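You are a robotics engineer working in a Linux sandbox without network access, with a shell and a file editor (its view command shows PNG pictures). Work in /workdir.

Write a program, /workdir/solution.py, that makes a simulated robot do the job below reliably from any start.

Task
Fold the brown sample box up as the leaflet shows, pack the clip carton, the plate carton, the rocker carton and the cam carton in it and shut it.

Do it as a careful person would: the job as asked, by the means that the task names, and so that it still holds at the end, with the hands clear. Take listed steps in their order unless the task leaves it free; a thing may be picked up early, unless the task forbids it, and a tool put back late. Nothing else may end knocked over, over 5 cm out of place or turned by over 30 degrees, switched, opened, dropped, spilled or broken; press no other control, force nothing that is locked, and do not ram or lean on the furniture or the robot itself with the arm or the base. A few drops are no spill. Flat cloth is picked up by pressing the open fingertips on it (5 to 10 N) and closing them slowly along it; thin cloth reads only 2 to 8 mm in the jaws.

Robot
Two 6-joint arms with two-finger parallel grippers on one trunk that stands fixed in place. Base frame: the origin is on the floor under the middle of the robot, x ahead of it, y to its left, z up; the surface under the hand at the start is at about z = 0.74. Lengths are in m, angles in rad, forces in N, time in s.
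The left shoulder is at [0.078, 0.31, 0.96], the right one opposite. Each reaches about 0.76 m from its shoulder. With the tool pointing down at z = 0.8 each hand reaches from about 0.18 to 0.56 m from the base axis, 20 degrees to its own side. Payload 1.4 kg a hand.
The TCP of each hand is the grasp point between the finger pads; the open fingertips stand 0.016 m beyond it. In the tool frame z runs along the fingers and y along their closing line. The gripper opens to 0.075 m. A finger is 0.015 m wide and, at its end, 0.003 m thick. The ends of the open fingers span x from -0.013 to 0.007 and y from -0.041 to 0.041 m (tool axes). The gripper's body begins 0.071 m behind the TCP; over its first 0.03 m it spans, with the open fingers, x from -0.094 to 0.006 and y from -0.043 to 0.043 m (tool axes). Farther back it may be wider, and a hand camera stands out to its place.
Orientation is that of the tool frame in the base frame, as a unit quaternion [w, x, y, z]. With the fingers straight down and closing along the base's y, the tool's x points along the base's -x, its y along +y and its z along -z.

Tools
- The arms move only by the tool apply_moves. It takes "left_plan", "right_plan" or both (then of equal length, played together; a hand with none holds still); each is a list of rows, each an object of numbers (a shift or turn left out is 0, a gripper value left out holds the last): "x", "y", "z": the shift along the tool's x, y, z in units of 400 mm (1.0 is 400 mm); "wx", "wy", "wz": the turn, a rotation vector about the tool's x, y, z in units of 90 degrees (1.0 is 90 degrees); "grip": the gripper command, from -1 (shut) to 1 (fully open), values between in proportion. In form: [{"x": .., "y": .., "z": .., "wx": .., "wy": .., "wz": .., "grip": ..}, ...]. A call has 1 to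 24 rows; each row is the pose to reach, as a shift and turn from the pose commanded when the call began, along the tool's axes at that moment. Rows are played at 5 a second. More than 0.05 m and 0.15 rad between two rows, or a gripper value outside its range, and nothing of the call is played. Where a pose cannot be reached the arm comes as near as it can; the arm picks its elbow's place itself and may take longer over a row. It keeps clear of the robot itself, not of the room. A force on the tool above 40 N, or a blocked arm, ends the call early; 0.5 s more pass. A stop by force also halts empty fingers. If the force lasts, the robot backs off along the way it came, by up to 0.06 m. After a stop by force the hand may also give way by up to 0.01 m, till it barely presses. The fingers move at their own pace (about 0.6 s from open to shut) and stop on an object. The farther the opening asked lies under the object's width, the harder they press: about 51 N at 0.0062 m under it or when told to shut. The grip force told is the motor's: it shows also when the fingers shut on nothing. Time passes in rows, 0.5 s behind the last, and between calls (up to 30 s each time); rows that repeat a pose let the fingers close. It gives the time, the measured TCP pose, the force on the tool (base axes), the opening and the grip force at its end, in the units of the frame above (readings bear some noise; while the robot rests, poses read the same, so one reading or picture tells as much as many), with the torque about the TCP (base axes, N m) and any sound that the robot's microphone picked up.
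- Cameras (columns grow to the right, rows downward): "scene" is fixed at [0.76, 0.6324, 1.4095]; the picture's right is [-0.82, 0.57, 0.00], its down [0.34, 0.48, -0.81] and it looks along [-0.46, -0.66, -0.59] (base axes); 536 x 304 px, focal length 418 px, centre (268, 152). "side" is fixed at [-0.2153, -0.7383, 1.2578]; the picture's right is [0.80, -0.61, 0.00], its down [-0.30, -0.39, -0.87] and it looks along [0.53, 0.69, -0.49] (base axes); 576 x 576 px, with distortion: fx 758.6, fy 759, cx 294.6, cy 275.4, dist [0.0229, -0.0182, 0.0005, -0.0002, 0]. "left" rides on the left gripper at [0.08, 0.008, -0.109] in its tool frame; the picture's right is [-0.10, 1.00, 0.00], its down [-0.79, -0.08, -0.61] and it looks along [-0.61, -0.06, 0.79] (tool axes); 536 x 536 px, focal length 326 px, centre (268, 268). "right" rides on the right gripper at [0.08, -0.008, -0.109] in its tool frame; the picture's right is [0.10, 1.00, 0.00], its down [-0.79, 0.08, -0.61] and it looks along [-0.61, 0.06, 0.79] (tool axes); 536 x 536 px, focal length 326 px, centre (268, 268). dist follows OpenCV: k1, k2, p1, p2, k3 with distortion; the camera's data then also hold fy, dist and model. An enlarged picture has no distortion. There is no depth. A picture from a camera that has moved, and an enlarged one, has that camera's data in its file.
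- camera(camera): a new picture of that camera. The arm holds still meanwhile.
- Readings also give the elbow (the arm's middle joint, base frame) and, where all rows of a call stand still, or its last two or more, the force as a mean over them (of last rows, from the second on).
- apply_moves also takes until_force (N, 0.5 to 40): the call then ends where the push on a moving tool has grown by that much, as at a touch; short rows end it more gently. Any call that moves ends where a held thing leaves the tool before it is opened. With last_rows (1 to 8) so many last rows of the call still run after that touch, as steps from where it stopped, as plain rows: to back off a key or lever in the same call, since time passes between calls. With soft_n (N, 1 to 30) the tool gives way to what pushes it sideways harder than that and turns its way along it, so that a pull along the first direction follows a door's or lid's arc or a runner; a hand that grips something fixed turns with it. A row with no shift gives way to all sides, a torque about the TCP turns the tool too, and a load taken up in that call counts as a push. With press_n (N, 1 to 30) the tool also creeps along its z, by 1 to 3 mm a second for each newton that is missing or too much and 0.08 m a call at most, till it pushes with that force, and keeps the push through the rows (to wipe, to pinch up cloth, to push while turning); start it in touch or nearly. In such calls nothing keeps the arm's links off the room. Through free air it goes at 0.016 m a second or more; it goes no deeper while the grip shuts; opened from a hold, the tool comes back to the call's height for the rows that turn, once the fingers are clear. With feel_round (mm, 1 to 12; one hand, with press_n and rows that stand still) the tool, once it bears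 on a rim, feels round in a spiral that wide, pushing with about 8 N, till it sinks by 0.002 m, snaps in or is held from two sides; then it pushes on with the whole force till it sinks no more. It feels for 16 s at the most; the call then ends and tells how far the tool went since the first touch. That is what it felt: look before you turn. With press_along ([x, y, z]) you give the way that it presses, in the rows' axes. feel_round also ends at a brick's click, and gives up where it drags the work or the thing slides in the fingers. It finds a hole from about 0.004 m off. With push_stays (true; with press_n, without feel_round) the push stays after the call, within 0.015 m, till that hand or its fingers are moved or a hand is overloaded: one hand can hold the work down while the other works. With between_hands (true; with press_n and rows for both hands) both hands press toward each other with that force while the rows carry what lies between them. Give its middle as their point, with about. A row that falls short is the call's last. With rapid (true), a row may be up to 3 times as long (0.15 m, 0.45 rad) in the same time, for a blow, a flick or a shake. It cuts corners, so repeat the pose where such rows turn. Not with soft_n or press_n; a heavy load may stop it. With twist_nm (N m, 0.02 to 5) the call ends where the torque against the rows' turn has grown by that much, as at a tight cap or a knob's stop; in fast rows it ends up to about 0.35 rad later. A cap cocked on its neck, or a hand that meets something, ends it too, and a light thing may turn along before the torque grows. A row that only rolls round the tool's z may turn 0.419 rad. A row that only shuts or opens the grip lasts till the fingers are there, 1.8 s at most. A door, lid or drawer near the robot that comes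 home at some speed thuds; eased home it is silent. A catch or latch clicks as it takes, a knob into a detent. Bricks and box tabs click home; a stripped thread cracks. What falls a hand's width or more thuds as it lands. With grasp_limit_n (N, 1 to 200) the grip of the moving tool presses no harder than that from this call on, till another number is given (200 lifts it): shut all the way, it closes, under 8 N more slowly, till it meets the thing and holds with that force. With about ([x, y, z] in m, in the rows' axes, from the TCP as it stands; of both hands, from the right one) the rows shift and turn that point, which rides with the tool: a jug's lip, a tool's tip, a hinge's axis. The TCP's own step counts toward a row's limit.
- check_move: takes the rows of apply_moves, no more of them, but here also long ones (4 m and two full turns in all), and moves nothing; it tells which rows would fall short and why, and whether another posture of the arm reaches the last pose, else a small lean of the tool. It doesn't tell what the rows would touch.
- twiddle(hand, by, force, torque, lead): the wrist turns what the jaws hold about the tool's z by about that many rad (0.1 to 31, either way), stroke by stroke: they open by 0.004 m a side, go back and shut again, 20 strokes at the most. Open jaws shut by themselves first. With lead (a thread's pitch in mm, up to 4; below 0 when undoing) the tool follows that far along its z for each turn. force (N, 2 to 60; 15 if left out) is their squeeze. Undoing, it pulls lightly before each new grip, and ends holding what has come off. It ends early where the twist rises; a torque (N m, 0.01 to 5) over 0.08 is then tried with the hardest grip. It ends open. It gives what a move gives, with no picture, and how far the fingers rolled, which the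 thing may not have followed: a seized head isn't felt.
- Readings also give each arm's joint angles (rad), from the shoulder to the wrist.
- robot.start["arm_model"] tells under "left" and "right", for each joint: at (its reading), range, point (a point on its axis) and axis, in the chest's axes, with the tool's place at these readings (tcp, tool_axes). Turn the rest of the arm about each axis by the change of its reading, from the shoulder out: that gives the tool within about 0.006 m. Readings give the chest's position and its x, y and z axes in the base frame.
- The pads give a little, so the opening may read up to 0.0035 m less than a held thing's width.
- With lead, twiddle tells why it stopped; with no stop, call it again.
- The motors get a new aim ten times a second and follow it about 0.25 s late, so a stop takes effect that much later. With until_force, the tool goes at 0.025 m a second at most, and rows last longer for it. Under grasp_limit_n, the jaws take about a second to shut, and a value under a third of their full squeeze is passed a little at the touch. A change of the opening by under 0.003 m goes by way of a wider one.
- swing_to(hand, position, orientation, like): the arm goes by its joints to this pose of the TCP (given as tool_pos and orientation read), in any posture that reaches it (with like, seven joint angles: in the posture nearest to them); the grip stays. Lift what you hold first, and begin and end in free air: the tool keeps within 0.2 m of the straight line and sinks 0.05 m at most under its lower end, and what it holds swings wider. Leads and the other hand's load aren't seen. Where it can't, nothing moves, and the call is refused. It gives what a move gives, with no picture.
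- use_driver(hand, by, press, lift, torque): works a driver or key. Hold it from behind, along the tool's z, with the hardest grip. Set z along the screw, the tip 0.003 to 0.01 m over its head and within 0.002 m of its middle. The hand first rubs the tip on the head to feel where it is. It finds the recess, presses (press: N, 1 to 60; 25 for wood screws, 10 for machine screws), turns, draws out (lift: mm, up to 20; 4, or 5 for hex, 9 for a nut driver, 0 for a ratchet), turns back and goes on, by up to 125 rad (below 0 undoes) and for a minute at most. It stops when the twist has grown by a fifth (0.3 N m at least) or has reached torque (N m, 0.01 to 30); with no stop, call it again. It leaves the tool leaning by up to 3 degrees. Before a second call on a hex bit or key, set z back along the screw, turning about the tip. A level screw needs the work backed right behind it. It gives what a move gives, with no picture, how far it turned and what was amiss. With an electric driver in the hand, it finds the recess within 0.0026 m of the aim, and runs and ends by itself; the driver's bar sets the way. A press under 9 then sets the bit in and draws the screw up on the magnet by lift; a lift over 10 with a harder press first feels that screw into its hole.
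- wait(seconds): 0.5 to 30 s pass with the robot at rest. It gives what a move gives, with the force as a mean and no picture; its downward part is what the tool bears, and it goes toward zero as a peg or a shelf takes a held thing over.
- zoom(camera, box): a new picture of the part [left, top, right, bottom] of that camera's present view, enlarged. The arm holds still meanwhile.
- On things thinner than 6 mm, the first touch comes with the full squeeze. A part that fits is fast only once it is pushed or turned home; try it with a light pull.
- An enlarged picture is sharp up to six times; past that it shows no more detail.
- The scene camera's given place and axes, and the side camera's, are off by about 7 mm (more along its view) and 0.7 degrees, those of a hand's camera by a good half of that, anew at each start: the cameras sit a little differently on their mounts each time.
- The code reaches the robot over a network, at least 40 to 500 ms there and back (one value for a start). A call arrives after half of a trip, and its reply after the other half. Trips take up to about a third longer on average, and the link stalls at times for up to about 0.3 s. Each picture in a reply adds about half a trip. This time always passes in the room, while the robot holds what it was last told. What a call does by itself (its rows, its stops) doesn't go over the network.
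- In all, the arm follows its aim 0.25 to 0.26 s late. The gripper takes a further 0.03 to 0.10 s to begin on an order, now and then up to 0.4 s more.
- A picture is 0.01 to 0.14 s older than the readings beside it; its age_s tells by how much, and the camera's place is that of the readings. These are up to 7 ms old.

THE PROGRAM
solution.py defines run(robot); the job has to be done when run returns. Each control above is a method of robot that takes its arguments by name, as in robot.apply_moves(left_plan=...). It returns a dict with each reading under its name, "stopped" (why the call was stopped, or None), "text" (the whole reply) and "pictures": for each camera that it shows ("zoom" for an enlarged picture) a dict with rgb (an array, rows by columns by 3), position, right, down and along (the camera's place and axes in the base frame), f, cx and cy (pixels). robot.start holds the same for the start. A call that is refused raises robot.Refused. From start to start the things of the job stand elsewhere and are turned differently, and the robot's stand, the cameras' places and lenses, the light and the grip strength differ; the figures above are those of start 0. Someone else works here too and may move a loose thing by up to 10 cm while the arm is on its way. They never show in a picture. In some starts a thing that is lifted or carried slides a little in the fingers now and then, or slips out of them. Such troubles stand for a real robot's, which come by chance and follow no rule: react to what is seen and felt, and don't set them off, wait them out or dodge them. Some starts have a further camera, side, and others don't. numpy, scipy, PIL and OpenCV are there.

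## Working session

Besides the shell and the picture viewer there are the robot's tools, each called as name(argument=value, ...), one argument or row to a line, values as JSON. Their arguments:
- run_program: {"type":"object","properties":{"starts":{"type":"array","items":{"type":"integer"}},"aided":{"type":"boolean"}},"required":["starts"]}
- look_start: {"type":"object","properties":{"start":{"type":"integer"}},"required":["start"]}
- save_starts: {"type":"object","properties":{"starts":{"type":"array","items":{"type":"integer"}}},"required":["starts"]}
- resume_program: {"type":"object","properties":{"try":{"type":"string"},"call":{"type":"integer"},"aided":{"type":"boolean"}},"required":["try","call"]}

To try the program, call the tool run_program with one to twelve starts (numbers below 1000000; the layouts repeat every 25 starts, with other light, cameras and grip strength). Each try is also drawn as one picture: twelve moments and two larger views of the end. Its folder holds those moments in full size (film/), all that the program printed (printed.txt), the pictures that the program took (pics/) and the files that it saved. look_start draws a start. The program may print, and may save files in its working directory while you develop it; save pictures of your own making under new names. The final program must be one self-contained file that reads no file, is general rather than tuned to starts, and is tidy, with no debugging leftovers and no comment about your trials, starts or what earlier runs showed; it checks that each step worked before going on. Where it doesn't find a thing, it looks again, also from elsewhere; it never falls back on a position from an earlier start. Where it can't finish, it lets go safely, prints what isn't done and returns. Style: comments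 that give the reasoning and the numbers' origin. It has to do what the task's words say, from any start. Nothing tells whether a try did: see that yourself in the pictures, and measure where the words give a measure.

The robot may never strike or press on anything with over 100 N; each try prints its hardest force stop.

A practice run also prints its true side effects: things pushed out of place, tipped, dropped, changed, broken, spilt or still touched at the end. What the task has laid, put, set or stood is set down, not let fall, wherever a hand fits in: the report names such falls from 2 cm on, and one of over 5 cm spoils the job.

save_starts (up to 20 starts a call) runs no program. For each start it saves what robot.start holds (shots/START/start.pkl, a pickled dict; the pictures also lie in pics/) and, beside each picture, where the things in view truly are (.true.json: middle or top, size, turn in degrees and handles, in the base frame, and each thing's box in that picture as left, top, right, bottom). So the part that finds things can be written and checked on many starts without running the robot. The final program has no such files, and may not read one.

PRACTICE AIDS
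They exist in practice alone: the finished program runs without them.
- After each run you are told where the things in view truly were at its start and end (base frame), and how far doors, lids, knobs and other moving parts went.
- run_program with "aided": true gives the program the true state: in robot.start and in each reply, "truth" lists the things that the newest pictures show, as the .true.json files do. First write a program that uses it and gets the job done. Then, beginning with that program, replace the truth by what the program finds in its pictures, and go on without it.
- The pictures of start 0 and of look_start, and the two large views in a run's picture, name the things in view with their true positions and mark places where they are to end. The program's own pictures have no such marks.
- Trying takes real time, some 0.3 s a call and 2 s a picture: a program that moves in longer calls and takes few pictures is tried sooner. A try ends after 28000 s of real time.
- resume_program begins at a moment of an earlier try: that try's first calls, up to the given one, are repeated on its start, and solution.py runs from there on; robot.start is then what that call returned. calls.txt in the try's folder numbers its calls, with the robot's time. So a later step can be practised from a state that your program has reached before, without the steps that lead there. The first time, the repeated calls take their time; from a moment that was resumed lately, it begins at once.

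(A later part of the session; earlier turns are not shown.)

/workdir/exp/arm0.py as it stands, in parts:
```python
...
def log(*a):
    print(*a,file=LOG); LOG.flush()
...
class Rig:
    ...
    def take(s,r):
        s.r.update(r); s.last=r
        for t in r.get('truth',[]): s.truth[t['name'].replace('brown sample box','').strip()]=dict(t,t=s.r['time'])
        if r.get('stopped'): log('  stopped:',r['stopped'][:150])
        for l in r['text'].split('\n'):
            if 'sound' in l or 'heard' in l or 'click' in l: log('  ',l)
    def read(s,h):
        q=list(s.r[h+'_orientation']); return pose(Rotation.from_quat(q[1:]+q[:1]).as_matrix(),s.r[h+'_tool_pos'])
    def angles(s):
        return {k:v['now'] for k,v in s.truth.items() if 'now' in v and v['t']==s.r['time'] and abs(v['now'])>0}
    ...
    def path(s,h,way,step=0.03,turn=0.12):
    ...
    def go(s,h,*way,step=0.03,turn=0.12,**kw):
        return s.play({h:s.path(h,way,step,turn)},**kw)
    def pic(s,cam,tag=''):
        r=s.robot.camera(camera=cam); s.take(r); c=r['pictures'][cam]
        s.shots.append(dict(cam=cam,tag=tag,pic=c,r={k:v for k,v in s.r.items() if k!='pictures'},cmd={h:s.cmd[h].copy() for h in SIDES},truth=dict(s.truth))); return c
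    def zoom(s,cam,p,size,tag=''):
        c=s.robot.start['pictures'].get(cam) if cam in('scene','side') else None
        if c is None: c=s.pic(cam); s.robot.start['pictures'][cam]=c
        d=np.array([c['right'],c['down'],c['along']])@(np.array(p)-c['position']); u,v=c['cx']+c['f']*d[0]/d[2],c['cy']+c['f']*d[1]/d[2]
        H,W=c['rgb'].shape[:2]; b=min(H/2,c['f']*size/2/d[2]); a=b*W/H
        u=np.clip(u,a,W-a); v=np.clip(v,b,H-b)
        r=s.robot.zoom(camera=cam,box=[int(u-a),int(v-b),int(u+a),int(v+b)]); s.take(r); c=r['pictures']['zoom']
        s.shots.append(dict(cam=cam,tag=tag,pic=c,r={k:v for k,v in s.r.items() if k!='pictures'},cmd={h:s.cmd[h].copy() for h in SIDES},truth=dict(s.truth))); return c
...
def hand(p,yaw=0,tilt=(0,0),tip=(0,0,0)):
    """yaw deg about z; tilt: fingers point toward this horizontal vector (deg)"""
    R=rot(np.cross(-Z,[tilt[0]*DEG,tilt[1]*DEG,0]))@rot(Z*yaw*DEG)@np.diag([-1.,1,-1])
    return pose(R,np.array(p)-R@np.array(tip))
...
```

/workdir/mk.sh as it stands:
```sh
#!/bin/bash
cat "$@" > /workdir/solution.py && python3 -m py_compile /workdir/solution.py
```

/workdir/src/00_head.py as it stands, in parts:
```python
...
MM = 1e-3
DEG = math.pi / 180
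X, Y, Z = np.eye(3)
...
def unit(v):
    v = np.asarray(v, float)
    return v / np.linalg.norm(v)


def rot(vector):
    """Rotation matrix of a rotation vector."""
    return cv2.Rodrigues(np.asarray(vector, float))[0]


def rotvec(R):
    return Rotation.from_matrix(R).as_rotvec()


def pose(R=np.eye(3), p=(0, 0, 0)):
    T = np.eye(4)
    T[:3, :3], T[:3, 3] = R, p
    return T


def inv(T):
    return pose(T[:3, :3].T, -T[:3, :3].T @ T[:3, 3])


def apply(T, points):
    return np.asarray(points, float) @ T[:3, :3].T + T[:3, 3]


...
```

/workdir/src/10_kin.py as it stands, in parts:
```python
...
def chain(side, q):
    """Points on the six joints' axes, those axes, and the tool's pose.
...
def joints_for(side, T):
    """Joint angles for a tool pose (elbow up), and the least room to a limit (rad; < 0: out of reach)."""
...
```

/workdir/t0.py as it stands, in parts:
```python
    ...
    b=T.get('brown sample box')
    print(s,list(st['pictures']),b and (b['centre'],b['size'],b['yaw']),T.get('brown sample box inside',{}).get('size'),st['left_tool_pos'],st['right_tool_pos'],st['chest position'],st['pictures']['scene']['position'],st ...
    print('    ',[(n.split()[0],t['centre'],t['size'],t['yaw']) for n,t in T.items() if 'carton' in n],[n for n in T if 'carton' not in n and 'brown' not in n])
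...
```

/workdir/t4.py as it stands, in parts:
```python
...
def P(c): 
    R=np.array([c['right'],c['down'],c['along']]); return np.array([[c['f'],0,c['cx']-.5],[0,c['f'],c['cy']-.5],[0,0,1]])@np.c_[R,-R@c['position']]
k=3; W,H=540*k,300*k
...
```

View /workdir/v/blank.png

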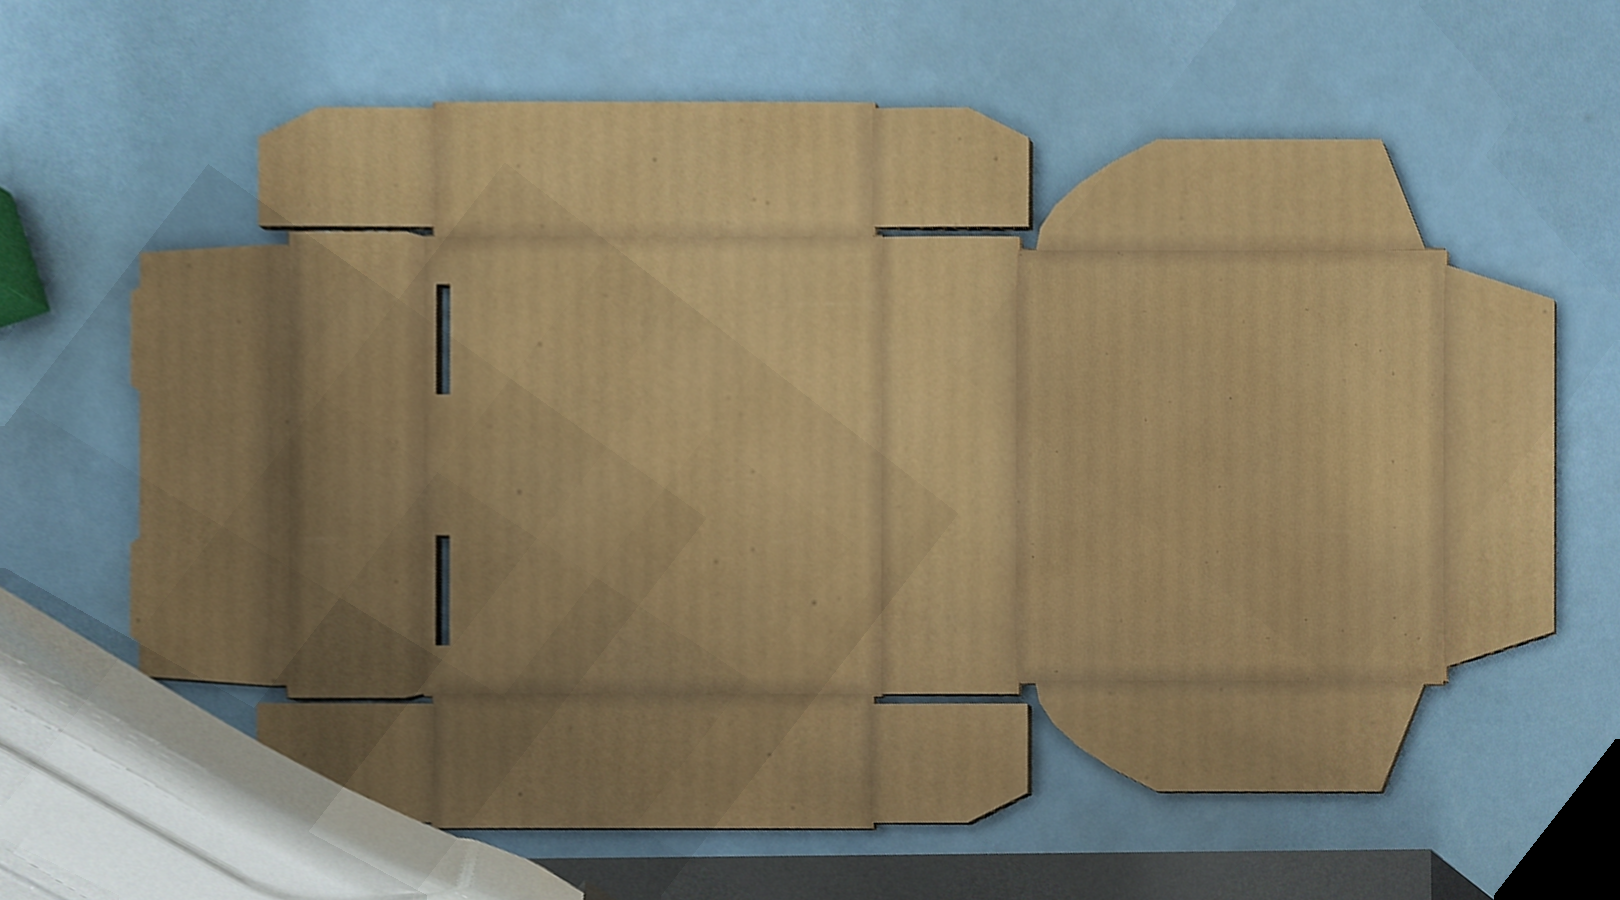

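View /workdir/v/cal.png

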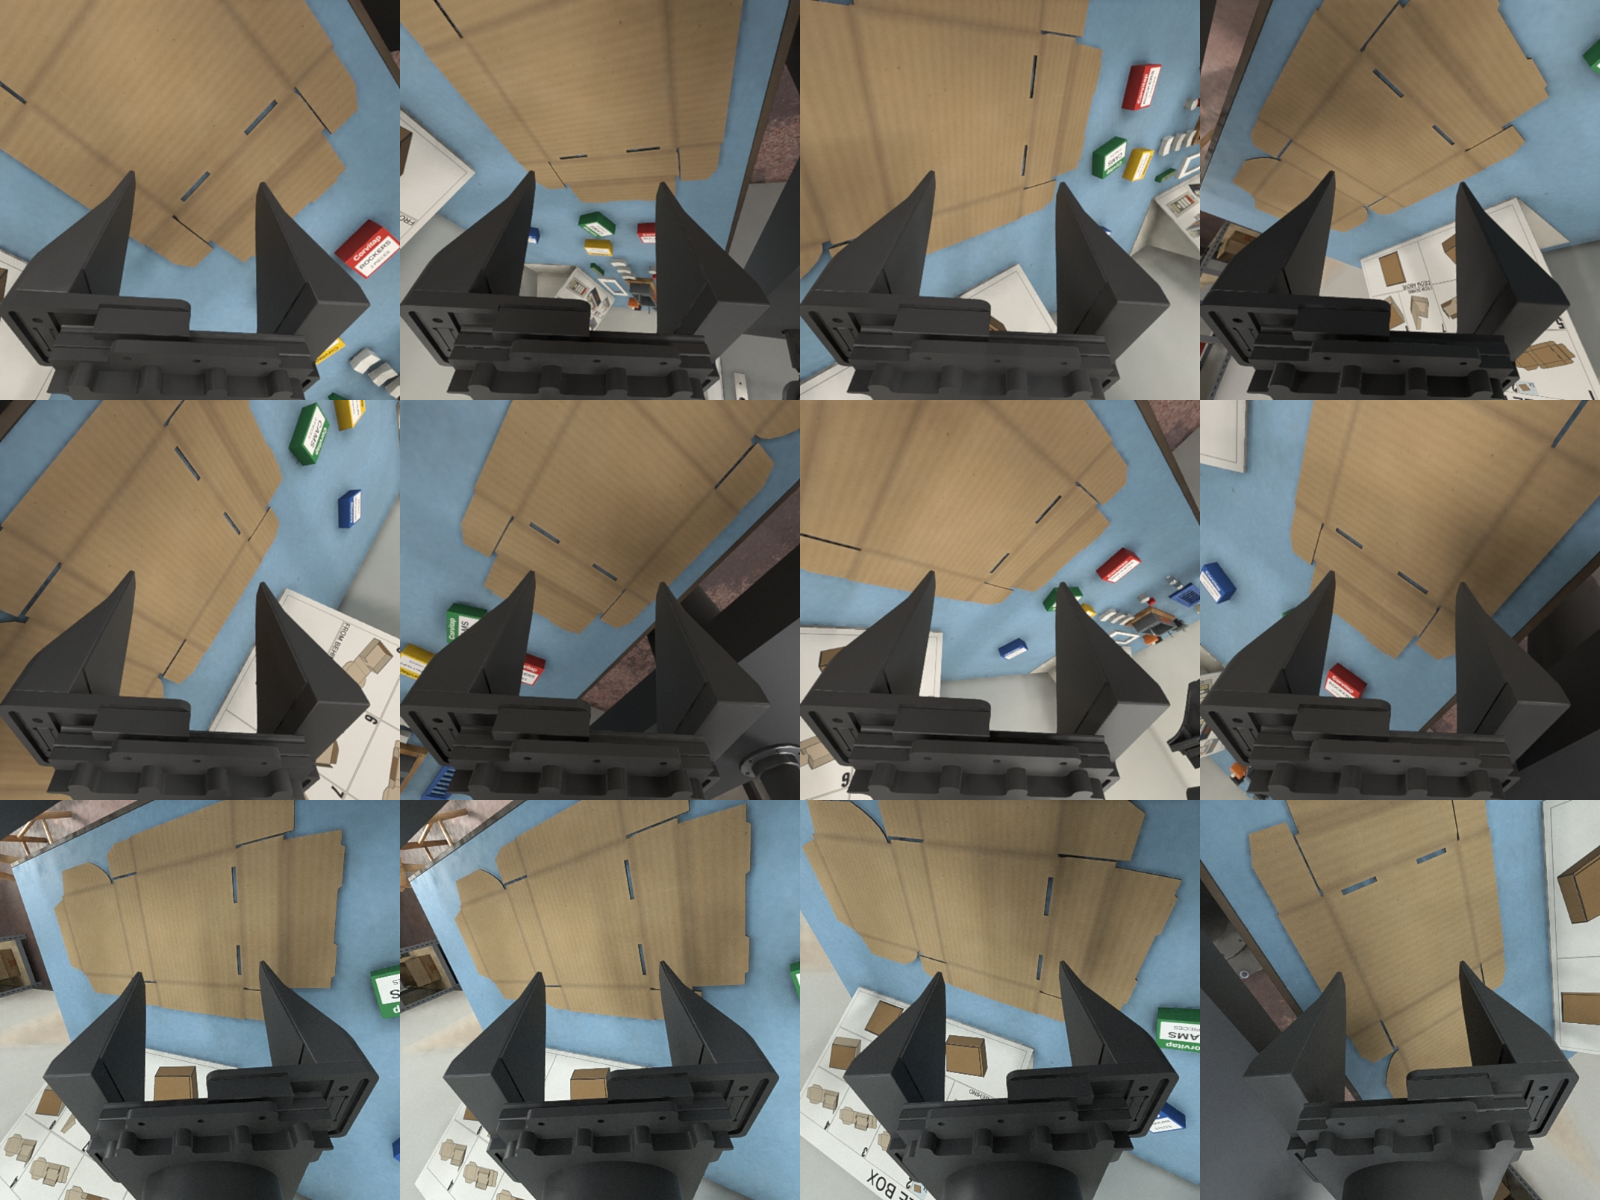

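```bash
cd /workdir; cat > exp/fit0.py <<'E'
HALF=np.array([(0,170.5),(25,170.5),(27,173.5),(57,173.5),(59,170.5),(70.5,170.5),(73.2,128.5),(73.2,121.5),(78,121.5),(78,82),(76.5,76.5),(76.5,73.5),(79.6,73.5),(79.6,131.5),(110,131.5),(119.5,110.6),(119.5,73.5),(121.5,73.5),(121.5,-73.5),(119.5,-73.5),(119.5,-105.5),(110,-125),(79.6,-125),(79.6,-73.5),(76.5,-73.5),(76.5,-121.5),(72.3,-121.5),(72.3,-128),(80.5,-129.7),(87.7,-134.8),(94,-142),(102,-155.5),(109.3,-168.5),(109.3,-243.3),(72.3,-257.3),(72.3,-264.5),(67.3,-264.5),(55.7,-301),(0,-301)])*MM
OUT=np.vstack([HALF,HALF[-2:0:-1]*[-1,1]])
def edge_samples(poly,step=0.004):
    P=[];N=[]
    for a,b in zip(poly,np.roll(poly,-1,0)):
        L=np.linalg.norm(b-a)
        if L<0.006: continue
        n=int(L/step); d=(b-a)/L
        for t in (np.arange(n)+.5)/n: P.append([*(a+t*(b-a)),0]); N.append([-d[1],d[0],0])
    return np.array(P),np.array(N)
EP,EN=edge_samples(OUT)
free=np.array([cv2.pointPolygonTest((OUT*1000).astype(np.float32),tuple(((p+0.006*n)[:2]*1000).tolist()),False)<0 for p,n in zip(EP,EN)])
for sg in (1,-1):
    sl=np.array([(23.5,68.1),(60.2,68.1),(60.2,72.4),(23.5,72.4)])*MM*[sg,1]
    p,n=edge_samples(sl[::sg]); EP=np.vstack([EP,p]); EN=np.vstack([EN,n]); free=np.r_[free,np.zeros(len(p),bool)]
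def campose(c):
    R=np.array([c['right'],c['down'],c['along']]).T; u,_,v=np.linalg.svd(R); return pose(u@v,c['position'])
def proj(c,T,p):
    d=apply(inv(T),p); return np.c_[c['cx']-.5+c['f']*d[:,0]/d[:,2],c['cy']-.5+c['f']*d[:,1]/d[:,2]],d[:,2]
def nudge(T,x): return T@pose(rot(x[:3]),x[3:])
def fitcam(c,T,B):
    im=cv2.GaussianBlur(c['rgb'].astype(np.float32),(0,0),0.7); ch=(im[...,0]-im[...,2])/(im[...,0]+im[...,2]+40); H,W=ch.shape
    P=apply(B,EP); N=EN@B[:3,:3].T; Tg=np.cross(Z,N)
    for rad in (45,30,18,10,5,3,2):
        uv,z=proj(c,T,P); t=proj(c,T,P+Tg*MM)[0]-uv; n=np.c_[t[:,1],-t[:,0]]; n/=np.linalg.norm(n,axis=1)[:,None]; n*=np.sign(((proj(c,T,P+N*MM)[0]-uv)*n).sum(1))[:,None]
        ok=(z>0.05)&(uv.min(1)>3)&(uv[:,0]<W-4)&(uv[:,1]<H-4)&(free|(rad<=3))
        s=np.arange(-rad-5,rad+5.1,0.5); q=uv[ok,None]+s[None,:,None]*n[ok,None]
        f=ndimage.map_coordinates(ch,[q[...,1],q[...,0]],order=1,cval=0); r=ndimage.map_coordinates(im[...,0]-0.5*im[...,2],[q[...,1],q[...,0]],order=1,mode='nearest')
        i=np.arange(10,len(s)-10); g=(r[:,i-1]-r[:,i+1])/(np.abs(r[:,i-6])+10); sc=g*(f[:,i-8]>0.12)*((f[:,i+10]<0.0)|~free[ok,None])
        k=sc.argmax(1); good=(sc.max(1)>0.12)&(k>0)&(k<len(i)-1); k=np.clip(k,1,len(i)-2); a=np.arange(len(k))
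        off=s[i[k]]+0.25*(g[a,k-1]-g[a,k+1])/np.minimum(g[a,k-1]-2*g[a,k]+g[a,k+1],-1e-3)
        Pm=P[ok][good]; nm=n[ok][good]; m=uv[ok][good]+off[good,None]*nm
        res=optimize.least_squares(lambda x:np.r_[((proj(c,nudge(T,x),Pm)[0]-m)*nm).sum(1),x[:3]*rad,x[3:]*rad*20],np.zeros(6),loss='soft_l1',f_scale=rad/8,x_scale=0.01)
        T=nudge(T,res.x)
    return T,np.median(np.abs(res.fun)),len(m),(Pm,nm,m)
E
cat > t5.py <<'E'
for f in ('src/00_head.py','src/10_kin.py','exp/fit0.py'): exec(open(f).read())
import pickle,sys
np.set_printoptions(precision=2,suppress=True,linewidth=200)
S=[s for s in pickle.load(open('runs/006_start11/shots.pkl','rb')) if s['tag']=='cal']
B=pose(rot(Z*-0.8*DEG),[0.326,-0.135,0.743]); out=[]
for s in S:
    c=s['pic']; h=s['cam']; T0=campose(c); T,e,n,obs=fitcam(c,T0,B)
    q=s['r'][h+'_orientation']; Tr=pose(Rotation.from_quat(q[1:]+q[:1]).as_matrix(),s['r'][h+'_tool_pos'])
    M=inv(Tr)@T0; Tt=T@inv(M); D=inv(Tr)@Tt
    print(h,n,round(e,2),'mount',M[:3,3]*1000,'q',joints_for(h,Tr)[0],'tcp err',(Tt[:3,3]-Tr[:3,3])*1000,'rot(tool)',rotvec(D[:3,:3])/DEG)
    out.append((h,Tr,T0,T,e,n,obs,c,s['cmd'][h]))
pickle.dump(out,open('cal11.pkl','wb'))
E
python3 t5.py
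```

```text
right 206 0.18 mount [  80.12   -7.7  -110.22] q [ 0.59  0.97  1.08  1.41 -0.07 -0.09] tcp err [-4.67  1.65 -4.92] rot(tool) [ 0.16 -1.21  0.32]
right 224 0.13 mount [  79.96   -7.96 -109.84] q [ 0.59 -0.07  2.37  0.48 -0.11 -0.57] tcp err [-4.72  0.43 -2.64] rot(tool) [ 0.57 -0.6  -0.49]
right 196 0.14 mount [  79.76   -7.31 -109.76] q [ 0.1   0.54  1.89  0.84 -0.62  0.09] tcp err [-3.86  2.16 -0.77] rot(tool) [-0.46 -1.61 -1.18]
right 360 0.23 mount [  80.31   -7.51 -109.93] q [0.87 0.44 1.62 1.23 0.3  1.79] tcp err [-2.48  4.39 -6.11] rot(tool) [-1.08  0.49  0.69]
right 247 0.17 mount [  80.6    -6.94 -110.19] q [-0.05  0.08  2.54  0.32 -0.67  0.87] tcp err [-2.71  3.2   2.11] rot(tool) [-1.29 -0.46 -1.11]
right 257 0.17 mount [  80.3    -8.26 -110.1 ] q [ 0.78  0.4   1.69  1.15  0.09 -1.32] tcp err [-1.72 -0.7  -4.95] rot(tool) [ 0.52 -0.07  0.26]
right 225 0.16 mount [  79.61   -7.82 -109.84] q [ 0.27  0.15  2.17  0.65 -0.41 -0.22] tcp err [-5.51  1.76 -1.52] rot(tool) [ 0.32 -1.15 -0.68]
right 211 0.14 mount [  80.06   -8.37 -109.8 ] q [ 1.11  0.15  2.36  0.42  0.46 -0.82] tcp err [-2.61 -2.07 -4.27] rot(tool) [0.11 0.19 0.06]
right 204 0.11 mount [  80.02   -7.14 -109.86] q [-0.05  0.44  2.    0.87 -0.71 -0.1 ] tcp err [-2.86  1.58 -0.84] rot(tool) [-0.33 -1.49 -1.43]
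right 200 0.15 mount [  80.22   -7.43 -109.69] q [ 0.08  0.85  1.51  1.19 -0.62  0.26] tcp err [-1.73  0.79 -1.3 ] rot(tool) [-0.95 -1.56 -0.93]
right 309 0.24 mount [  80.6    -7.26 -110.39] q [ 0.34  0.68  1.4   1.34 -0.24  1.08] tcp err [-0.62  2.71 -3.54] rot(tool) [-1.7  -0.29 -0.11]
right 172 0.16 mount [  80.55   -7.14 -110.03] q [ 0.05  0.58  2.    0.7  -0.64  0.71] tcp err [-2.35  3.08  0.9 ] rot(tool) [-1.32 -1.07 -1.09]
right 201 0.13 mount [  79.8    -8.16 -109.84] q [ 0.34  0.33  2.08  0.67 -0.53 -1.29] tcp err [-1.55 -2.39 -2.47] rot(tool) [ 1.12 -0.23 -0.55]
right 307 0.15 mount [  80.2    -7.47 -110.28] q [0.55 0.58 1.47 1.3  0.01 1.55] tcp err [-0.39  3.85 -4.03] rot(tool) [-1.62  0.37  0.28]
right 204 0.17 mount [  79.97   -8.52 -110.18] q [ 1.16  0.1   2.43  0.37  0.55 -0.6 ] tcp err [-3.22 -1.74 -5.  ] rot(tool) [0.1  0.21 0.08]
right 209 0.09 mount [  79.76   -8.24 -109.93] q [ 0.52 -0.33  2.91 -0.1  -0.24 -1.32] tcp err [-1.6  -0.63 -0.62] rot(tool) [ 0.74 -0.   -0.91]
right 255 0.17 mount [  80.51   -7.32 -109.8 ] q [ 0.18  0.22  2.24  0.56 -0.38  1.25] tcp err [-1.93  3.23  1.06] rot(tool) [-1.48  0.05 -0.77]
right 208 0.19 mount [  79.98   -8.23 -109.86] q [ 0.85  0.25  2.09  0.67  0.16 -0.88] tcp err [-2.74 -1.74 -3.89] rot(tool) [ 0.33 -0.08  0.14]
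right 239 0.14 mount [  79.84   -7.57 -110.23] q [ 0.29  0.52  1.65  1.12 -0.42 -0.8 ] tcp err [-3.06  0.59 -3.  ] rot(tool) [ 1.12 -0.98 -0.71]
right 224 0.12 mount [  79.96   -7.08 -109.72] q [-0.14  0.61  1.77  1.16 -0.75 -0.34] tcp err [-2.91  0.67 -1.84] rot(tool) [-0.17 -1.59 -1.53]
right 213 0.18 mount [  79.91   -7.39 -109.73] q [ 0.15  0.44  2.03  0.65 -0.63 -0.23] tcp err [-4.04 -0.14 -0.76] rot(tool) [ 0.18 -1.33 -0.69]
right 204 0.17 mount [  80.14   -7.58 -110.23] q [ 0.45  0.55  1.68  0.98 -0.14  0.48] tcp err [-3.53  2.14 -3.53] rot(tool) [-0.72 -1.44  0.04]
left 328 0.18 mount [  80.24    6.24 -108.28] q [-0.62  0.2   2.33  0.04  0.5  -1.29] tcp err [-8.67  4.36 11.29] rot(tool) [ 1.87 -0.59  2.65]
left 279 0.21 mount [  80.46    6.81 -108.89] q [-0.6   0.69  1.57  0.79  0.56 -1.48] tcp err [-4.4   1.37  9.97] rot(tool) [1.83 0.1  2.76]
left 355 0.29 mount [  79.41    5.72 -108.21] q [-0.56  0.85  1.1   1.25  0.6  -0.47] tcp err [-4.34  2.57  6.07] rot(tool) [ 0.56 -1.76  2.94]
left 337 0.26 mount [  79.44    6.2  -108.14] q [-0.59  0.76  1.31  1.03  0.58 -0.43] tcp err [-3.56  3.76  6.48] rot(tool) [ 0.5  -1.8   2.67]
left 329 0.24 mount [  79.23    6.21 -108.51] q [-0.79  0.39  1.84  0.54  0.26 -0.97] tcp err [-8.51  0.94  9.06] rot(tool) [ 1.69 -1.37  2.2 ]
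left 259 0.17 mount [  78.25    8.44 -109.46] q [-1.34  0.95  0.98  1.23 -0.5   0.44] tcp err [-12.73  -3.87   3.76] rot(tool) [-0.97 -1.29  0.14]
left 330 0.2 mount [  78.06    6.85 -108.63] q [-0.71  0.64  1.36  0.99  0.43  0.3 ] tcp err [-3.34  2.34  7.2 ] rot(tool) [-1.14 -1.69  2.46]
left 233 0.13 mount [  77.88    7.77 -109.01] q [-1.    0.95  0.96  1.12  0.05  0.37] tcp err [-6.15 -0.85  7.12] rot(tool) [-1.09 -1.73  1.44]
left 349 0.25 mount [  77.77    7.38 -108.38] q [-0.66  0.55  1.48  0.96  0.47  0.43] tcp err [-2.7   2.93  7.43] rot(tool) [-1.29 -1.55  2.49]
left 242 0.18 mount [  79.99    6.35 -109.03] q [-0.89  0.97  0.87  1.3   0.05 -1.21] tcp err [-8.34 -3.58  6.72] rot(tool) [ 2.25 -1.11  1.44]
left 279 0.29 mount [  78.34    6.1  -108.41] q [-0.53  1.11  0.87  1.32  0.77  0.03] tcp err [-2.23  4.88  2.86] rot(tool) [-0.47 -1.68  3.24]
left 372 0.24 mount [  79.68    6.87 -108.79] q [-0.48  0.99  1.18  1.12  0.8  -0.65] tcp err [-3.11  4.55  4.92] rot(tool) [ 0.7  -1.23  3.28]
left 281 0.15 mount [  77.73    6.98 -108.59] q [-0.73  1.06  0.77  1.34  0.49  0.49] tcp err [-0.43  3.72  4.71] rot(tool) [-1.42 -1.5   2.27]
left 362 0.24 mount [  78.26    6.38 -108.86] q [-0.9   0.63  1.34  0.98  0.12 -0.31] tcp err [-7.65 -0.32  7.31] rot(tool) [ 0.3  -2.15  1.7 ]
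left 344 0.27 mount [  78.69    5.72 -109.19] q [-0.93  0.63  1.33  1.    0.05 -0.68] tcp err [-9.07 -1.8   7.74] rot(tool) [ 1.24 -1.87  1.54]
left 323 0.21 mount [  78.61    6.16 -108.4 ] q [-0.73  0.95  0.88  1.3   0.4  -0.18] tcp err [-5.    0.83  6.17] rot(tool) [-0.08 -2.1   2.4 ]
left 343 0.28 mount [  78.49    9.25 -108.28] q [-0.72  0.3   1.83  0.7   0.39  1.79] tcp err [-1.2   0.23 11.45] rot(tool) [-2.06  0.78  2.33]
left 372 0.18 mount [  77.71    8.31 -109.53] q [-1.22  0.59  1.29  1.12 -0.29  0.29] tcp err [-11.64  -3.27   6.57] rot(tool) [-0.91 -1.76  0.69]
left 281 0.17 mount [  78.08    8.15 -109.35] q [-1.27  0.87  0.87  1.4  -0.36  0.37] tcp err [-11.86  -4.37   4.83] rot(tool) [-1.   -1.65  0.41]
left 309 0.15 mount [  78.37    6.8  -108.46] q [-0.82  0.87  1.08  1.08  0.32  0.22] tcp err [-4.42  0.9   6.9 ] rot(tool) [-0.96 -1.76  2.2 ]
left 321 0.24 mount [  78.48    8.9  -108.49] q [-0.8   0.23  2.    0.5   0.33  1.48] tcp err [-2.4   0.73 11.73] rot(tool) [-2.12  0.05  2.21]
left 287 0.2 mount [  79.42    6.04 -108.25] q [-0.74  0.47  2.02  0.14  0.34 -0.98] tcp err [-9.77  2.25  9.29] rot(tool) [ 1.71 -1.22  2.63]
```

```bash
cd /workdir; cat > t6.py <<'E'
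for f in ('src/00_head.py','src/10_kin.py','exp/fit0.py'): exec(open(f).read())
import pickle,sys
np.set_printoptions(precision=2,suppress=True,linewidth=200)
O=pickle.load(open('cal11.pkl','rb'))
def grav(h,q):
    P,A,T=chain(h,q)
    ms=[(1.47,(P[1]+P[2])/2,2),(0.98,(P[2]+P[3])/2,3),(0.47,(P[3]+P[4])/2,4),(0.40,P[4],5),(0.7,apply(T,[-0.035,0,-0.095]),6)]
    return np.array([sum(m*9.81*np.cross(c-P[j],-Z)@A[j] for m,c,n in ms if j<n) for j in range(6)])
for h in ('right','left'):
    D=[o for o in O if o[0]==h]
    A=np.vstack([np.c_[o[1][:3,:3],np.eye(3)] for o in D]); b=np.concatenate([o[2][:3,3]-o[1][:3,3] for o in D])
    x=np.linalg.lstsq(A,b,rcond=None)[0]; print(h,'mount, world bias',x*1000,'res',np.std(A@x-b)*1000)
    print(' rot spread',np.std([rotvec(o[1][:3,:3].T@o[2][:3,:3]) for o in D],0)/DEG)
    M=pose(Rotation.from_matrix([o[1][:3,:3].T@o[2][:3,:3] for o in D]).mean().as_matrix(),x[:3])
    Q=[joints_for(h,o[1])[0] for o in D]; G=[grav(h,q) for q in Q]; 
    dq=np.sign(np.diff(np.array([Q[0]]+Q),axis=0))
    for name,use in [('off',[0,1]),('off+flex',[0,1,2]),('off+flex+base',[0,1,2,3]),('+gravsign',[0,1,2,3,4]),('+dir',[0,1,2,3,5]),('+scale',[0,1,2,3,6]),('all',range(7))]:
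        m=np.zeros((7,6)); m[list(use)]=1
        def res(p):
            p=p.reshape(7,6)*m; r=[]
            for o,q,g,d in zip(D,Q,G,dq):
                T=pose(rot(p[3,:3]),p[3,3:])@chain(h,q+p[0]+p[2]*g+p[4]*np.tanh(g/0.03)+p[5]*d+p[6]*q)[2]@nudge(M,p[1])
                E=o[3]@inv(T); pt=np.array([0.326,-0.1,0.743])
                r.append(np.r_[rotvec(E[:3,:3])*100,(apply(E,pt)-pt)*1000])
            return np.r_[np.ravel(r),p.ravel()*10]
        s=optimize.least_squares(res,np.zeros(42)); r=s.fun[:-42].reshape(-1,6)
        print(name,r.std(0)); 
        if name in('off+flex','+gravsign','all'): print((s.x.reshape(7,6)*1000)[list(use)])
E
python3 t6.py
```

```text
right mount, world bias [  80.28   -7.81 -109.62    0.3     0.31    0.51] res 0.14874041730172774
 rot spread [0.07 0.08 0.06]
off [0.64 0.48 0.34 0.92 0.54 0.87]
off+flex [0.69 0.48 0.29 0.69 0.54 0.49]
[[ -5.17 -30.52  16.72 -34.48 -12.84  -3.2 ]
 [  4.05   1.18  -3.43   1.98  -1.97  -0.6 ]
 [ -0.     1.8    2.77   9.97   8.99  -7.43]]
off+flex+base [0.21 0.31 0.25 0.62 0.54 0.28]
+gravsign [0.2  0.29 0.24 0.6  0.53 0.26]
[[ -6.74   1.54   2.85 -29.35 -17.18  -3.11]
 [  4.06   4.    -0.94   0.8   -2.62   0.  ]
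 [  0.     0.99   1.78   7.64  23.65   4.01]
 [ -5.14 -23.28  -1.5   18.15  -3.23  -2.12]
 [ -0.     1.54   2.85   1.46   0.05   1.03]]
+dir [0.21 0.28 0.12 0.46 0.33 0.2 ]
+scale [0.23 0.28 0.21 0.58 0.52 0.24]
all [0.2  0.23 0.13 0.39 0.3  0.2 ]
[[ -5.42  -2.46  10.99 -24.87 -16.94  -3.12]
 [  3.68   3.51  -1.36   1.02  -2.07  -0.98]
 [ -0.     3.43  -1.99  15.17  20.27  -0.97]
 [ -4.97 -22.47  -0.84  16.08  -3.62  -4.57]
 [ -0.    -2.46  10.99   1.45   0.92  -2.82]
 [ -2.39  -0.16  -0.4   -1.42  -0.35  -0.8 ]
 [ -3.24 -23.32  -4.74   3.91   1.88   0.87]]
left mount, world bias [  79.39    7.76 -108.55    0.07   -1.5     0.72] res 0.23116391033470482
 rot spread [0.08 0.06 0.05]
off [0.9  0.51 0.58 0.93 1.03 1.23]
off+flex [0.87 0.36 0.25 0.57 0.75 0.62]
[[-12.95 -40.8   29.63 -47.17   3.94   7.08]
 [ -3.75  -1.27   8.07  -0.91   1.99 -10.09]
 [ -0.     2.08   0.49  -1.2   28.84 107.1 ]]
off+flex+base [0.2  0.21 0.18 0.5  0.59 0.4 ]
+gravsign [0.23 0.19 0.18 0.48 0.58 0.4 ]
[[ -2.17   2.82  -2.21 -37.28   5.87   8.54]
 [  2.13  -5.82   6.14   0.9    3.34  -8.92]
 [ -0.     0.5   -0.59   3.86   3.49   3.2 ]
 [  2.31 -15.19  -2.96   3.68   5.05  -1.91]
 [  0.     2.82  -2.21   0.63   1.02   2.71]]
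+dir [0.18 0.22 0.14 0.31 0.44 0.36]
+scale [0.2  0.23 0.16 0.48 0.58 0.4 ]
all [0.18 0.2  0.14 0.29 0.41 0.35]
[[ -0.86   4.48   4.86 -38.04   6.64   8.78]
 [  2.75  -5.7    6.56   0.81   3.79  -9.42]
 [  0.    -1.01  -2.13   6.32 -15.36   1.53]
 [  8.34 -11.76  -0.51   0.97  10.44  -3.93]
 [ -0.     4.48   4.86   0.5    1.26   2.11]
 [ -1.78  -0.82  -0.3   -0.62  -0.43  -0.3 ]
 [  3.59   7.64  -4.03  -0.49  -3.84  -0.43]]
```

```bash
cd /workdir; cat > exp/e2.py <<'E'
def main(g):
    cp=g.robot.start['pictures']['side']['position']
    g.go('right',hand([0.25,-0.3,1.0]))
    p=np.array([0.40,0.35,0.95]); d=unit(p+[0,0,0.05]-cp); z=unit(-Z-(-Z@d)*d)
    for name,x in (('x+',d),('y+',np.cross(d,z)),('y-',-np.cross(d,z))):
        T=pose(np.array([x,np.cross(z,x),z]).T,p)
        g.go('left',T,T)
        for gr in (0.075,0.0):
            g.go('left',(T,gr),(T,gr),(T,gr),(T,gr))
            g.zoom('side',apply(T,[-0.02,0,-0.1]),0.34,name); g.zoom('side',apply(T,[-0.03,0,-0.045]),0.17,name)
E
./mk.sh src/00_head.py src/10_kin.py exp/arm0.py exp/e2.py
```

```text
(no output)
```

run_program(
  starts=[17],
)

```text
start 17: the program ran to its end; ended at 28 s after 23 calls; force stops 0; side effects: none; picture: runs/007_start17/film.png
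truly, at the start (base frame, m): brown sample box middle [0.362, -0.13, 0.741], turned 109.0 degrees; clip carton middle [0.672, -0.092, 0.75], turned 47.0 degrees; brown sample box inside top [0.36, -0.131, 0.743], turned 109.0 degrees; plate carton middle [0.589, -0.076, 0.75], turned 131.0 degrees; rocker carton middle [0.701, 0.075, 0.75], turned -40.0 degrees; cam carton middle [0.6, 0.084, 0.75], turned 87.0 degrees; brown sample box back wall middle [0.268, -0.162, 0.741], turned to -0.0 degrees (shut 90.0, open 0.0); brown sample box left back ear middle [0.3, -0.255, 0.741], turned to 0.0 degrees (shut 90.0, open 0.0); brown sample box lid middle [0.179, -0.192, 0.741], turned to -0.0 degrees (shut 90.0, open 0.0); brown sample box left side middle [0.394, -0.224, 0.741], turned to -0.0 degrees (shut 90.0, open 0.0); brown sample box right back ear middle [0.237, -0.068, 0.741], turned to 0.0 degrees (shut 90.0, open 0.0); brown sample box left lid wing middle [0.205, -0.277, 0.741], turned to 0.0 degrees (shut 90.0, open 0.0); brown sample box right side middle [0.33, -0.036, 0.741], turned to -0.0 degrees (shut 90.0, open 0.0); brown sample box right lid wing middle [0.148, -0.108, 0.741], turned to 0.0 degrees (shut 90.0, open 0.0); brown sample box front wall middle [0.456, -0.098, 0.741], turned to -0.0 degrees (shut 90.0, open 0.0); brown sample box right front ear middle [0.427, -0.004, 0.741], turned to -0.0 degrees (shut 90.0, open 0.0)
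truly, at the end (base frame, m): brown sample box middle [0.362, -0.13, 0.741], turned 109.0 degrees; clip carton middle [0.672, -0.092, 0.75], turned 47.0 degrees; brown sample box inside top [0.36, -0.131, 0.743], turned 109.0 degrees; plate carton middle [0.589, -0.076, 0.75], turned 131.0 degrees; rocker carton middle [0.701, 0.075, 0.75], turned -40.0 degrees; cam carton middle [0.6, 0.084, 0.75], turned 87.0 degrees; brown sample box left lid wing middle [0.205, -0.277, 0.741], turned to 0.0 degrees (shut 90.0, open 0.0); brown sample box left back ear middle [0.3, -0.255, 0.741], turned to 0.0 degrees (shut 90.0, open 0.0); brown sample box lid middle [0.179, -0.192, 0.741], turned to -0.0 degrees (shut 90.0, open 0.0); brown sample box back wall middle [0.268, -0.162, 0.741], turned to -0.0 degrees (shut 90.0, open 0.0); brown sample box left side middle [0.394, -0.224, 0.741], turned to -0.0 degrees (shut 90.0, open 0.0); brown sample box lid flap middle [0.094, -0.22, 0.741], turned to 0.0 degrees (shut 90.0, open 0.0); leaflet middle [0.476, -0.45, 0.873], turned -145.0 degrees; brown sample box right lid wing middle [0.148, -0.108, 0.741], turned to 0.0 degrees (shut 90.0, open 0.0); brown sample box right back ear middle [0.237, -0.068, 0.741], turned to 0.0 degrees (shut 90.0, open 0.0); cap nut middle [0.682, 0.237, 0.748], turned -135.0 degrees
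truly, parts that move: brown sample box back wall turns from 90 (shut) to 0 (open) degrees: -0 at the start, -0 to -0 on the way, -0 at the end; brown sample box left back ear turns from 90 (shut) to 0 (open) degrees: 0 at the start, 0 to 0 on the way, 0 at the end; brown sample box lid turns from 90 (shut) to 0 (open) degrees: -0 at the start, -0 to -0 on the way, -0 at the end; brown sample box left side turns from 90 (shut) to 0 (open) degrees: -0 at the start, -0 to -0 on the way, -0 at the end; brown sample box right back ear turns from 90 (shut) to 0 (open) degrees: 0 at the start, 0 to 0 on the way, 0 at the end; brown sample box left lid wing turns from 90 (shut) to 0 (open) degrees: 0 at the start, 0 to 0 on the way, 0 at the end; brown sample box right side turns from 90 (shut) to 0 (open) degrees: -0 at the start, -0 to -0 on the way, -0 at the end; brown sample box right lid wing turns from 90 (shut) to 0 (open) degrees: 0 at the start, 0 to 0 on the way, 0 at the end
```

```bash
cd /workdir; cat > t7.py <<'E'
for f in ('src/00_head.py','src/10_kin.py','exp/fit0.py'): exec(open(f).read())
import pickle,glob
S=pickle.load(open(glob.glob('runs/007*/shots.pkl')[0],'rb')); ims=[]
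for i in (0,2,4,8):
    s=S[i]; q=s['r']['left_orientation']; T=pose(Rotation.from_quat(q[1:]+q[:1]).as_matrix(),s['r']['left_tool_pos'])
    k=2.5; a,z=np.meshgrid(np.arange(-150,150,1/k),np.arange(-280,40,1/k))
    P=np.stack([a*0-20,a,z] if s['tag']=='x+' else [a,a*0,z],-1).reshape(-1,3)*MM
    uv=proj(s['pic'],campose(s['pic']),apply(T,P))[0].reshape(*a.shape,2).astype(np.float32)
    im=cv2.remap(s['pic']['rgb'][...,::-1].copy(),uv,None,cv2.INTER_CUBIC); im=(255*(im/255)**0.55).astype(np.uint8)
    for x in range(-140,150,20):
        cv2.putText(im,str(x),(int((x+150)*k)-12,12),0,.4,(0,0,255))
        for y in range(-280,40,20): cv2.circle(im,(int((x+150)*k),int((y+280)*k)),1,(0,255,0) if x and y else (0,0,255),-1)
    for y in range(-280,40,20): cv2.putText(im,str(y),(0,int((y+280)*k)+4),0,.4,(0,0,255))
    ims.append(im)
cv2.imwrite('v/grip.png',np.vstack([np.hstack(ims[:2]),np.hstack(ims[2:])]))
E
python3 t7.py; cat runs/007*/log.txt
```

```text
(no output)
```

View /workdir/v/grip.png

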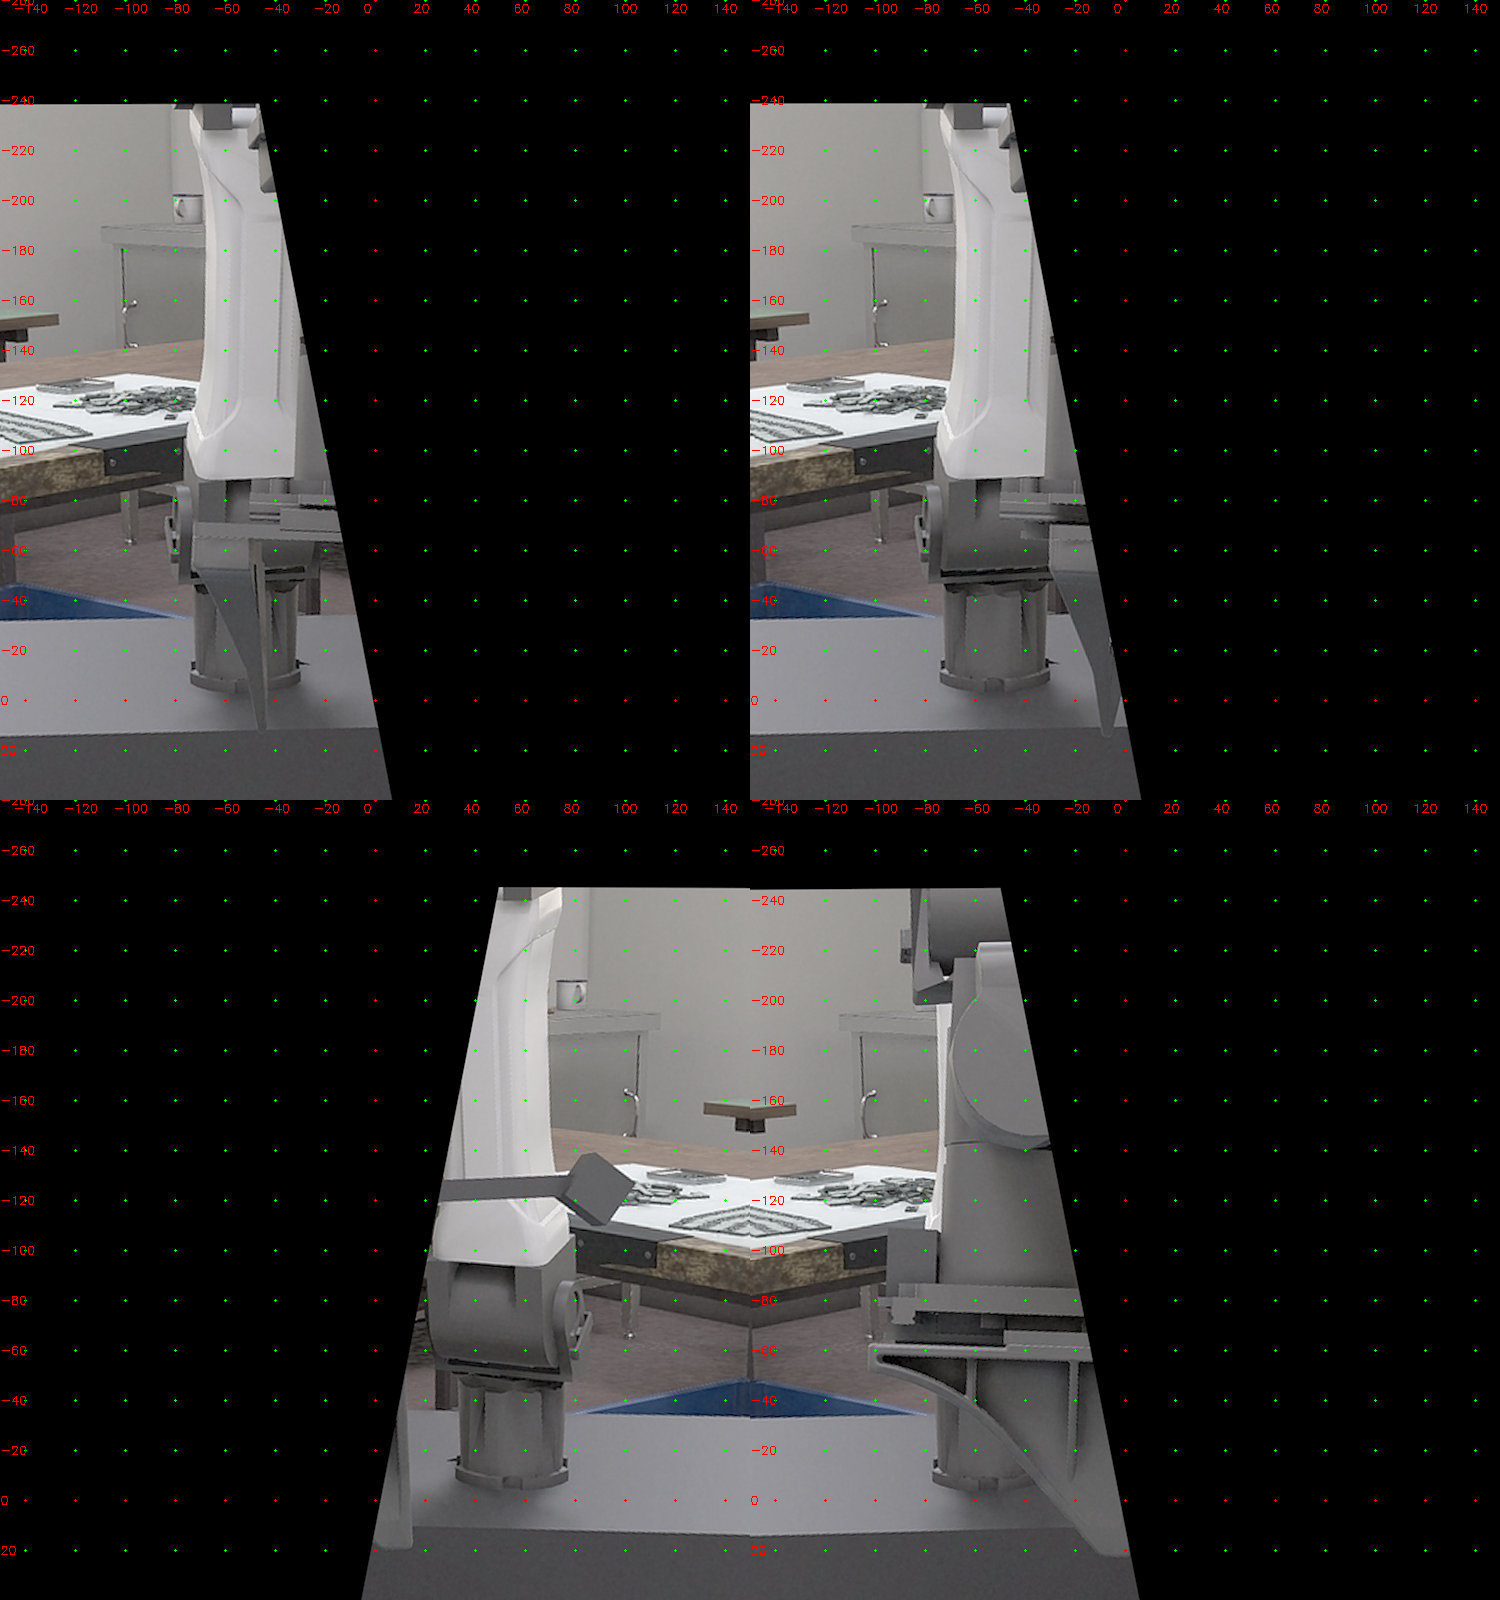

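```bash
cd /workdir; cat >> t6.py <<'E'
    m=np.zeros((7,6)); m[[0,1,2,3]]=1
    s=optimize.least_squares(res,np.zeros(42)); print("CAL['%s']=np.array(%s)"%(h,s.x.reshape(7,6)[:4].round(5).tolist()))
E
(echo "CAL={}"; python3 t6.py | grep CAL) > exp/cal11.py
cat >> exp/cal11.py <<'E'
def grav(h,q):
    P,A,T=chain(h,q)
    ms=[(1.47,(P[1]+P[2])/2,2),(0.98,(P[2]+P[3])/2,3),(0.47,(P[3]+P[4])/2,4),(0.40,P[4],5),(0.7,apply(T,[-0.035,0,-0.095]),6)]
    return np.array([sum(m*9.81*np.cross(c-P[j],-Z)@A[j] for m,c,n in ms if j<n) for j in range(6)])
def true_of(h,T):
    p=CAL[h]; q=joints_for(h,T)[0]
    return pose(rot(p[3,:3]),p[3,3:])@chain(h,q+p[0]+p[2]*grav(h,q))[2]
def cmd_of(h,T):
    C=T
    for i in range(3): C=C@inv(true_of(h,C))@T
    return C
B=pose(rot(Z*-0.8*DEG),[0.326,-0.135,0.740])
def H(h,p,yaw=0,tilt=(0,0),tip=(0,0,16),g=None):
    T=cmd_of(h,B@hand(np.array(p)*MM,yaw,tilt,np.array(tip)*MM))
    return T if g is None else (T,g*MM)
def state(g,h,tag=''):
    T=inv(B)@true_of(h,g.read(h)); b=g.truth['']
    log(tag,'tip',(apply(T,[0,0,0.016])*1000).round(1),'open',g.r[h+'_opening'],g.r[h+'_gripper_force'],'F',g.r[h+'_contact_force'],'box',(apply(inv(B),b['centre'])*1000).round(0),b['yaw'],b['tilt'],g.angles())
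def rebox(g):
    t=g.truth; b=t['']; B[:2,3]=b['centre'][:2]; B[:3,:3]=rot(Z*(b['yaw']-180)*DEG)
E
cat > exp/e3.py <<'E'
def main(g):
    h='right'
    g.go(h,H(h,(60,0,150),90)); g.pic(h)
    # yaw 90: tool y points to -u; inner finger is +y
    def P(z,phi,gr,u=51): return H(h,(u,0,z),90,(phi,0),(0,gr/2,16),gr)
    g.go(h,P(25,-3,75)); g.pic(h)
    for z in (8,5,3,1,-2,-6):
        g.go(h,P(z,-3,75),step=0.005); state(g,h,z)
    g.pic(h)
    for gr in (71,67):
        g.go(h,P(-6,-3,gr,u=120-gr),step=0.005); state(g,h,gr)
    for th in (5,10,20,30,40,50,60):
        e=np.array([76.5+45*np.cos(th*DEG)-54,45*np.sin(th*DEG)-2]); gr=np.linalg.norm(e)-1; phi=np.arctan2(e[1],e[0])/DEG
        g.go(h,P(-6,phi,gr,54),step=0.005,turn=0.04); state(g,h,th)
        if th in (20,60): g.zoom('scene',apply(B,[0.05,0,0.02]),0.2); g.pic(h)
    g.go(h,P(-6,phi,75,54),step=0.005); state(g,h,'open')
    g.go(h,P(70,phi,75,60),step=0.01); state(g,h,'up')
    for i in range(3): g.take(g.robot.wait(seconds=10)); state(g,h,'wait')
E
./mk.sh src/00_head.py src/10_kin.py exp/arm0.py exp/cal11.py exp/e3.py
cat > mont.py <<'E'
import sys,glob,cv2,numpy as np,os
d=sorted(glob.glob('runs/'+(sys.argv[1] if len(sys.argv)>1 and sys.argv[1]!='-' else '')+'*'),key=lambda s:int(s[5:].split('_')[0]))[-1]
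pat=sys.argv[2] if len(sys.argv)>2 else ''
fs=[f for f in sorted(glob.glob(d+'/pics/*'+pat+'.png')) if '/000_' not in f]
if len(sys.argv)>3: fs=eval('fs['+sys.argv[3]+']') if ':' in sys.argv[3] else [fs[int(i)] for i in sys.argv[3].split(',')]
w=int(sys.argv[4]) if len(sys.argv)>4 else 400; n=min(len(fs),1608//w)
ims=[]
for f in fs:
    im=cv2.imread(f); im=cv2.resize(im,(w,im.shape[0]*w//im.shape[1]),interpolation=cv2.INTER_AREA); cv2.putText(im,os.path.basename(f)[:-4],(3,14),0,.5,(0,255,255),1); ims.append(im)
h=max(i.shape[0] for i in ims); ims=[np.pad(i,((0,h-i.shape[0]),(0,0),(0,0))) for i in ims]; ims+=[ims[0]*0]*(-len(ims)%n)
cv2.imwrite('v/m.png',np.vstack([np.hstack(ims[i:i+n]) for i in range(0,len(ims),n)])); print(d,len(fs))
E
cat > last.sh <<'E'
#!/bin/bash
ls -d /workdir/runs/* | sort -t/ -k4 -n | tail -${1:-1}
E
chmod +x last.sh
```

```text
(no output)
```

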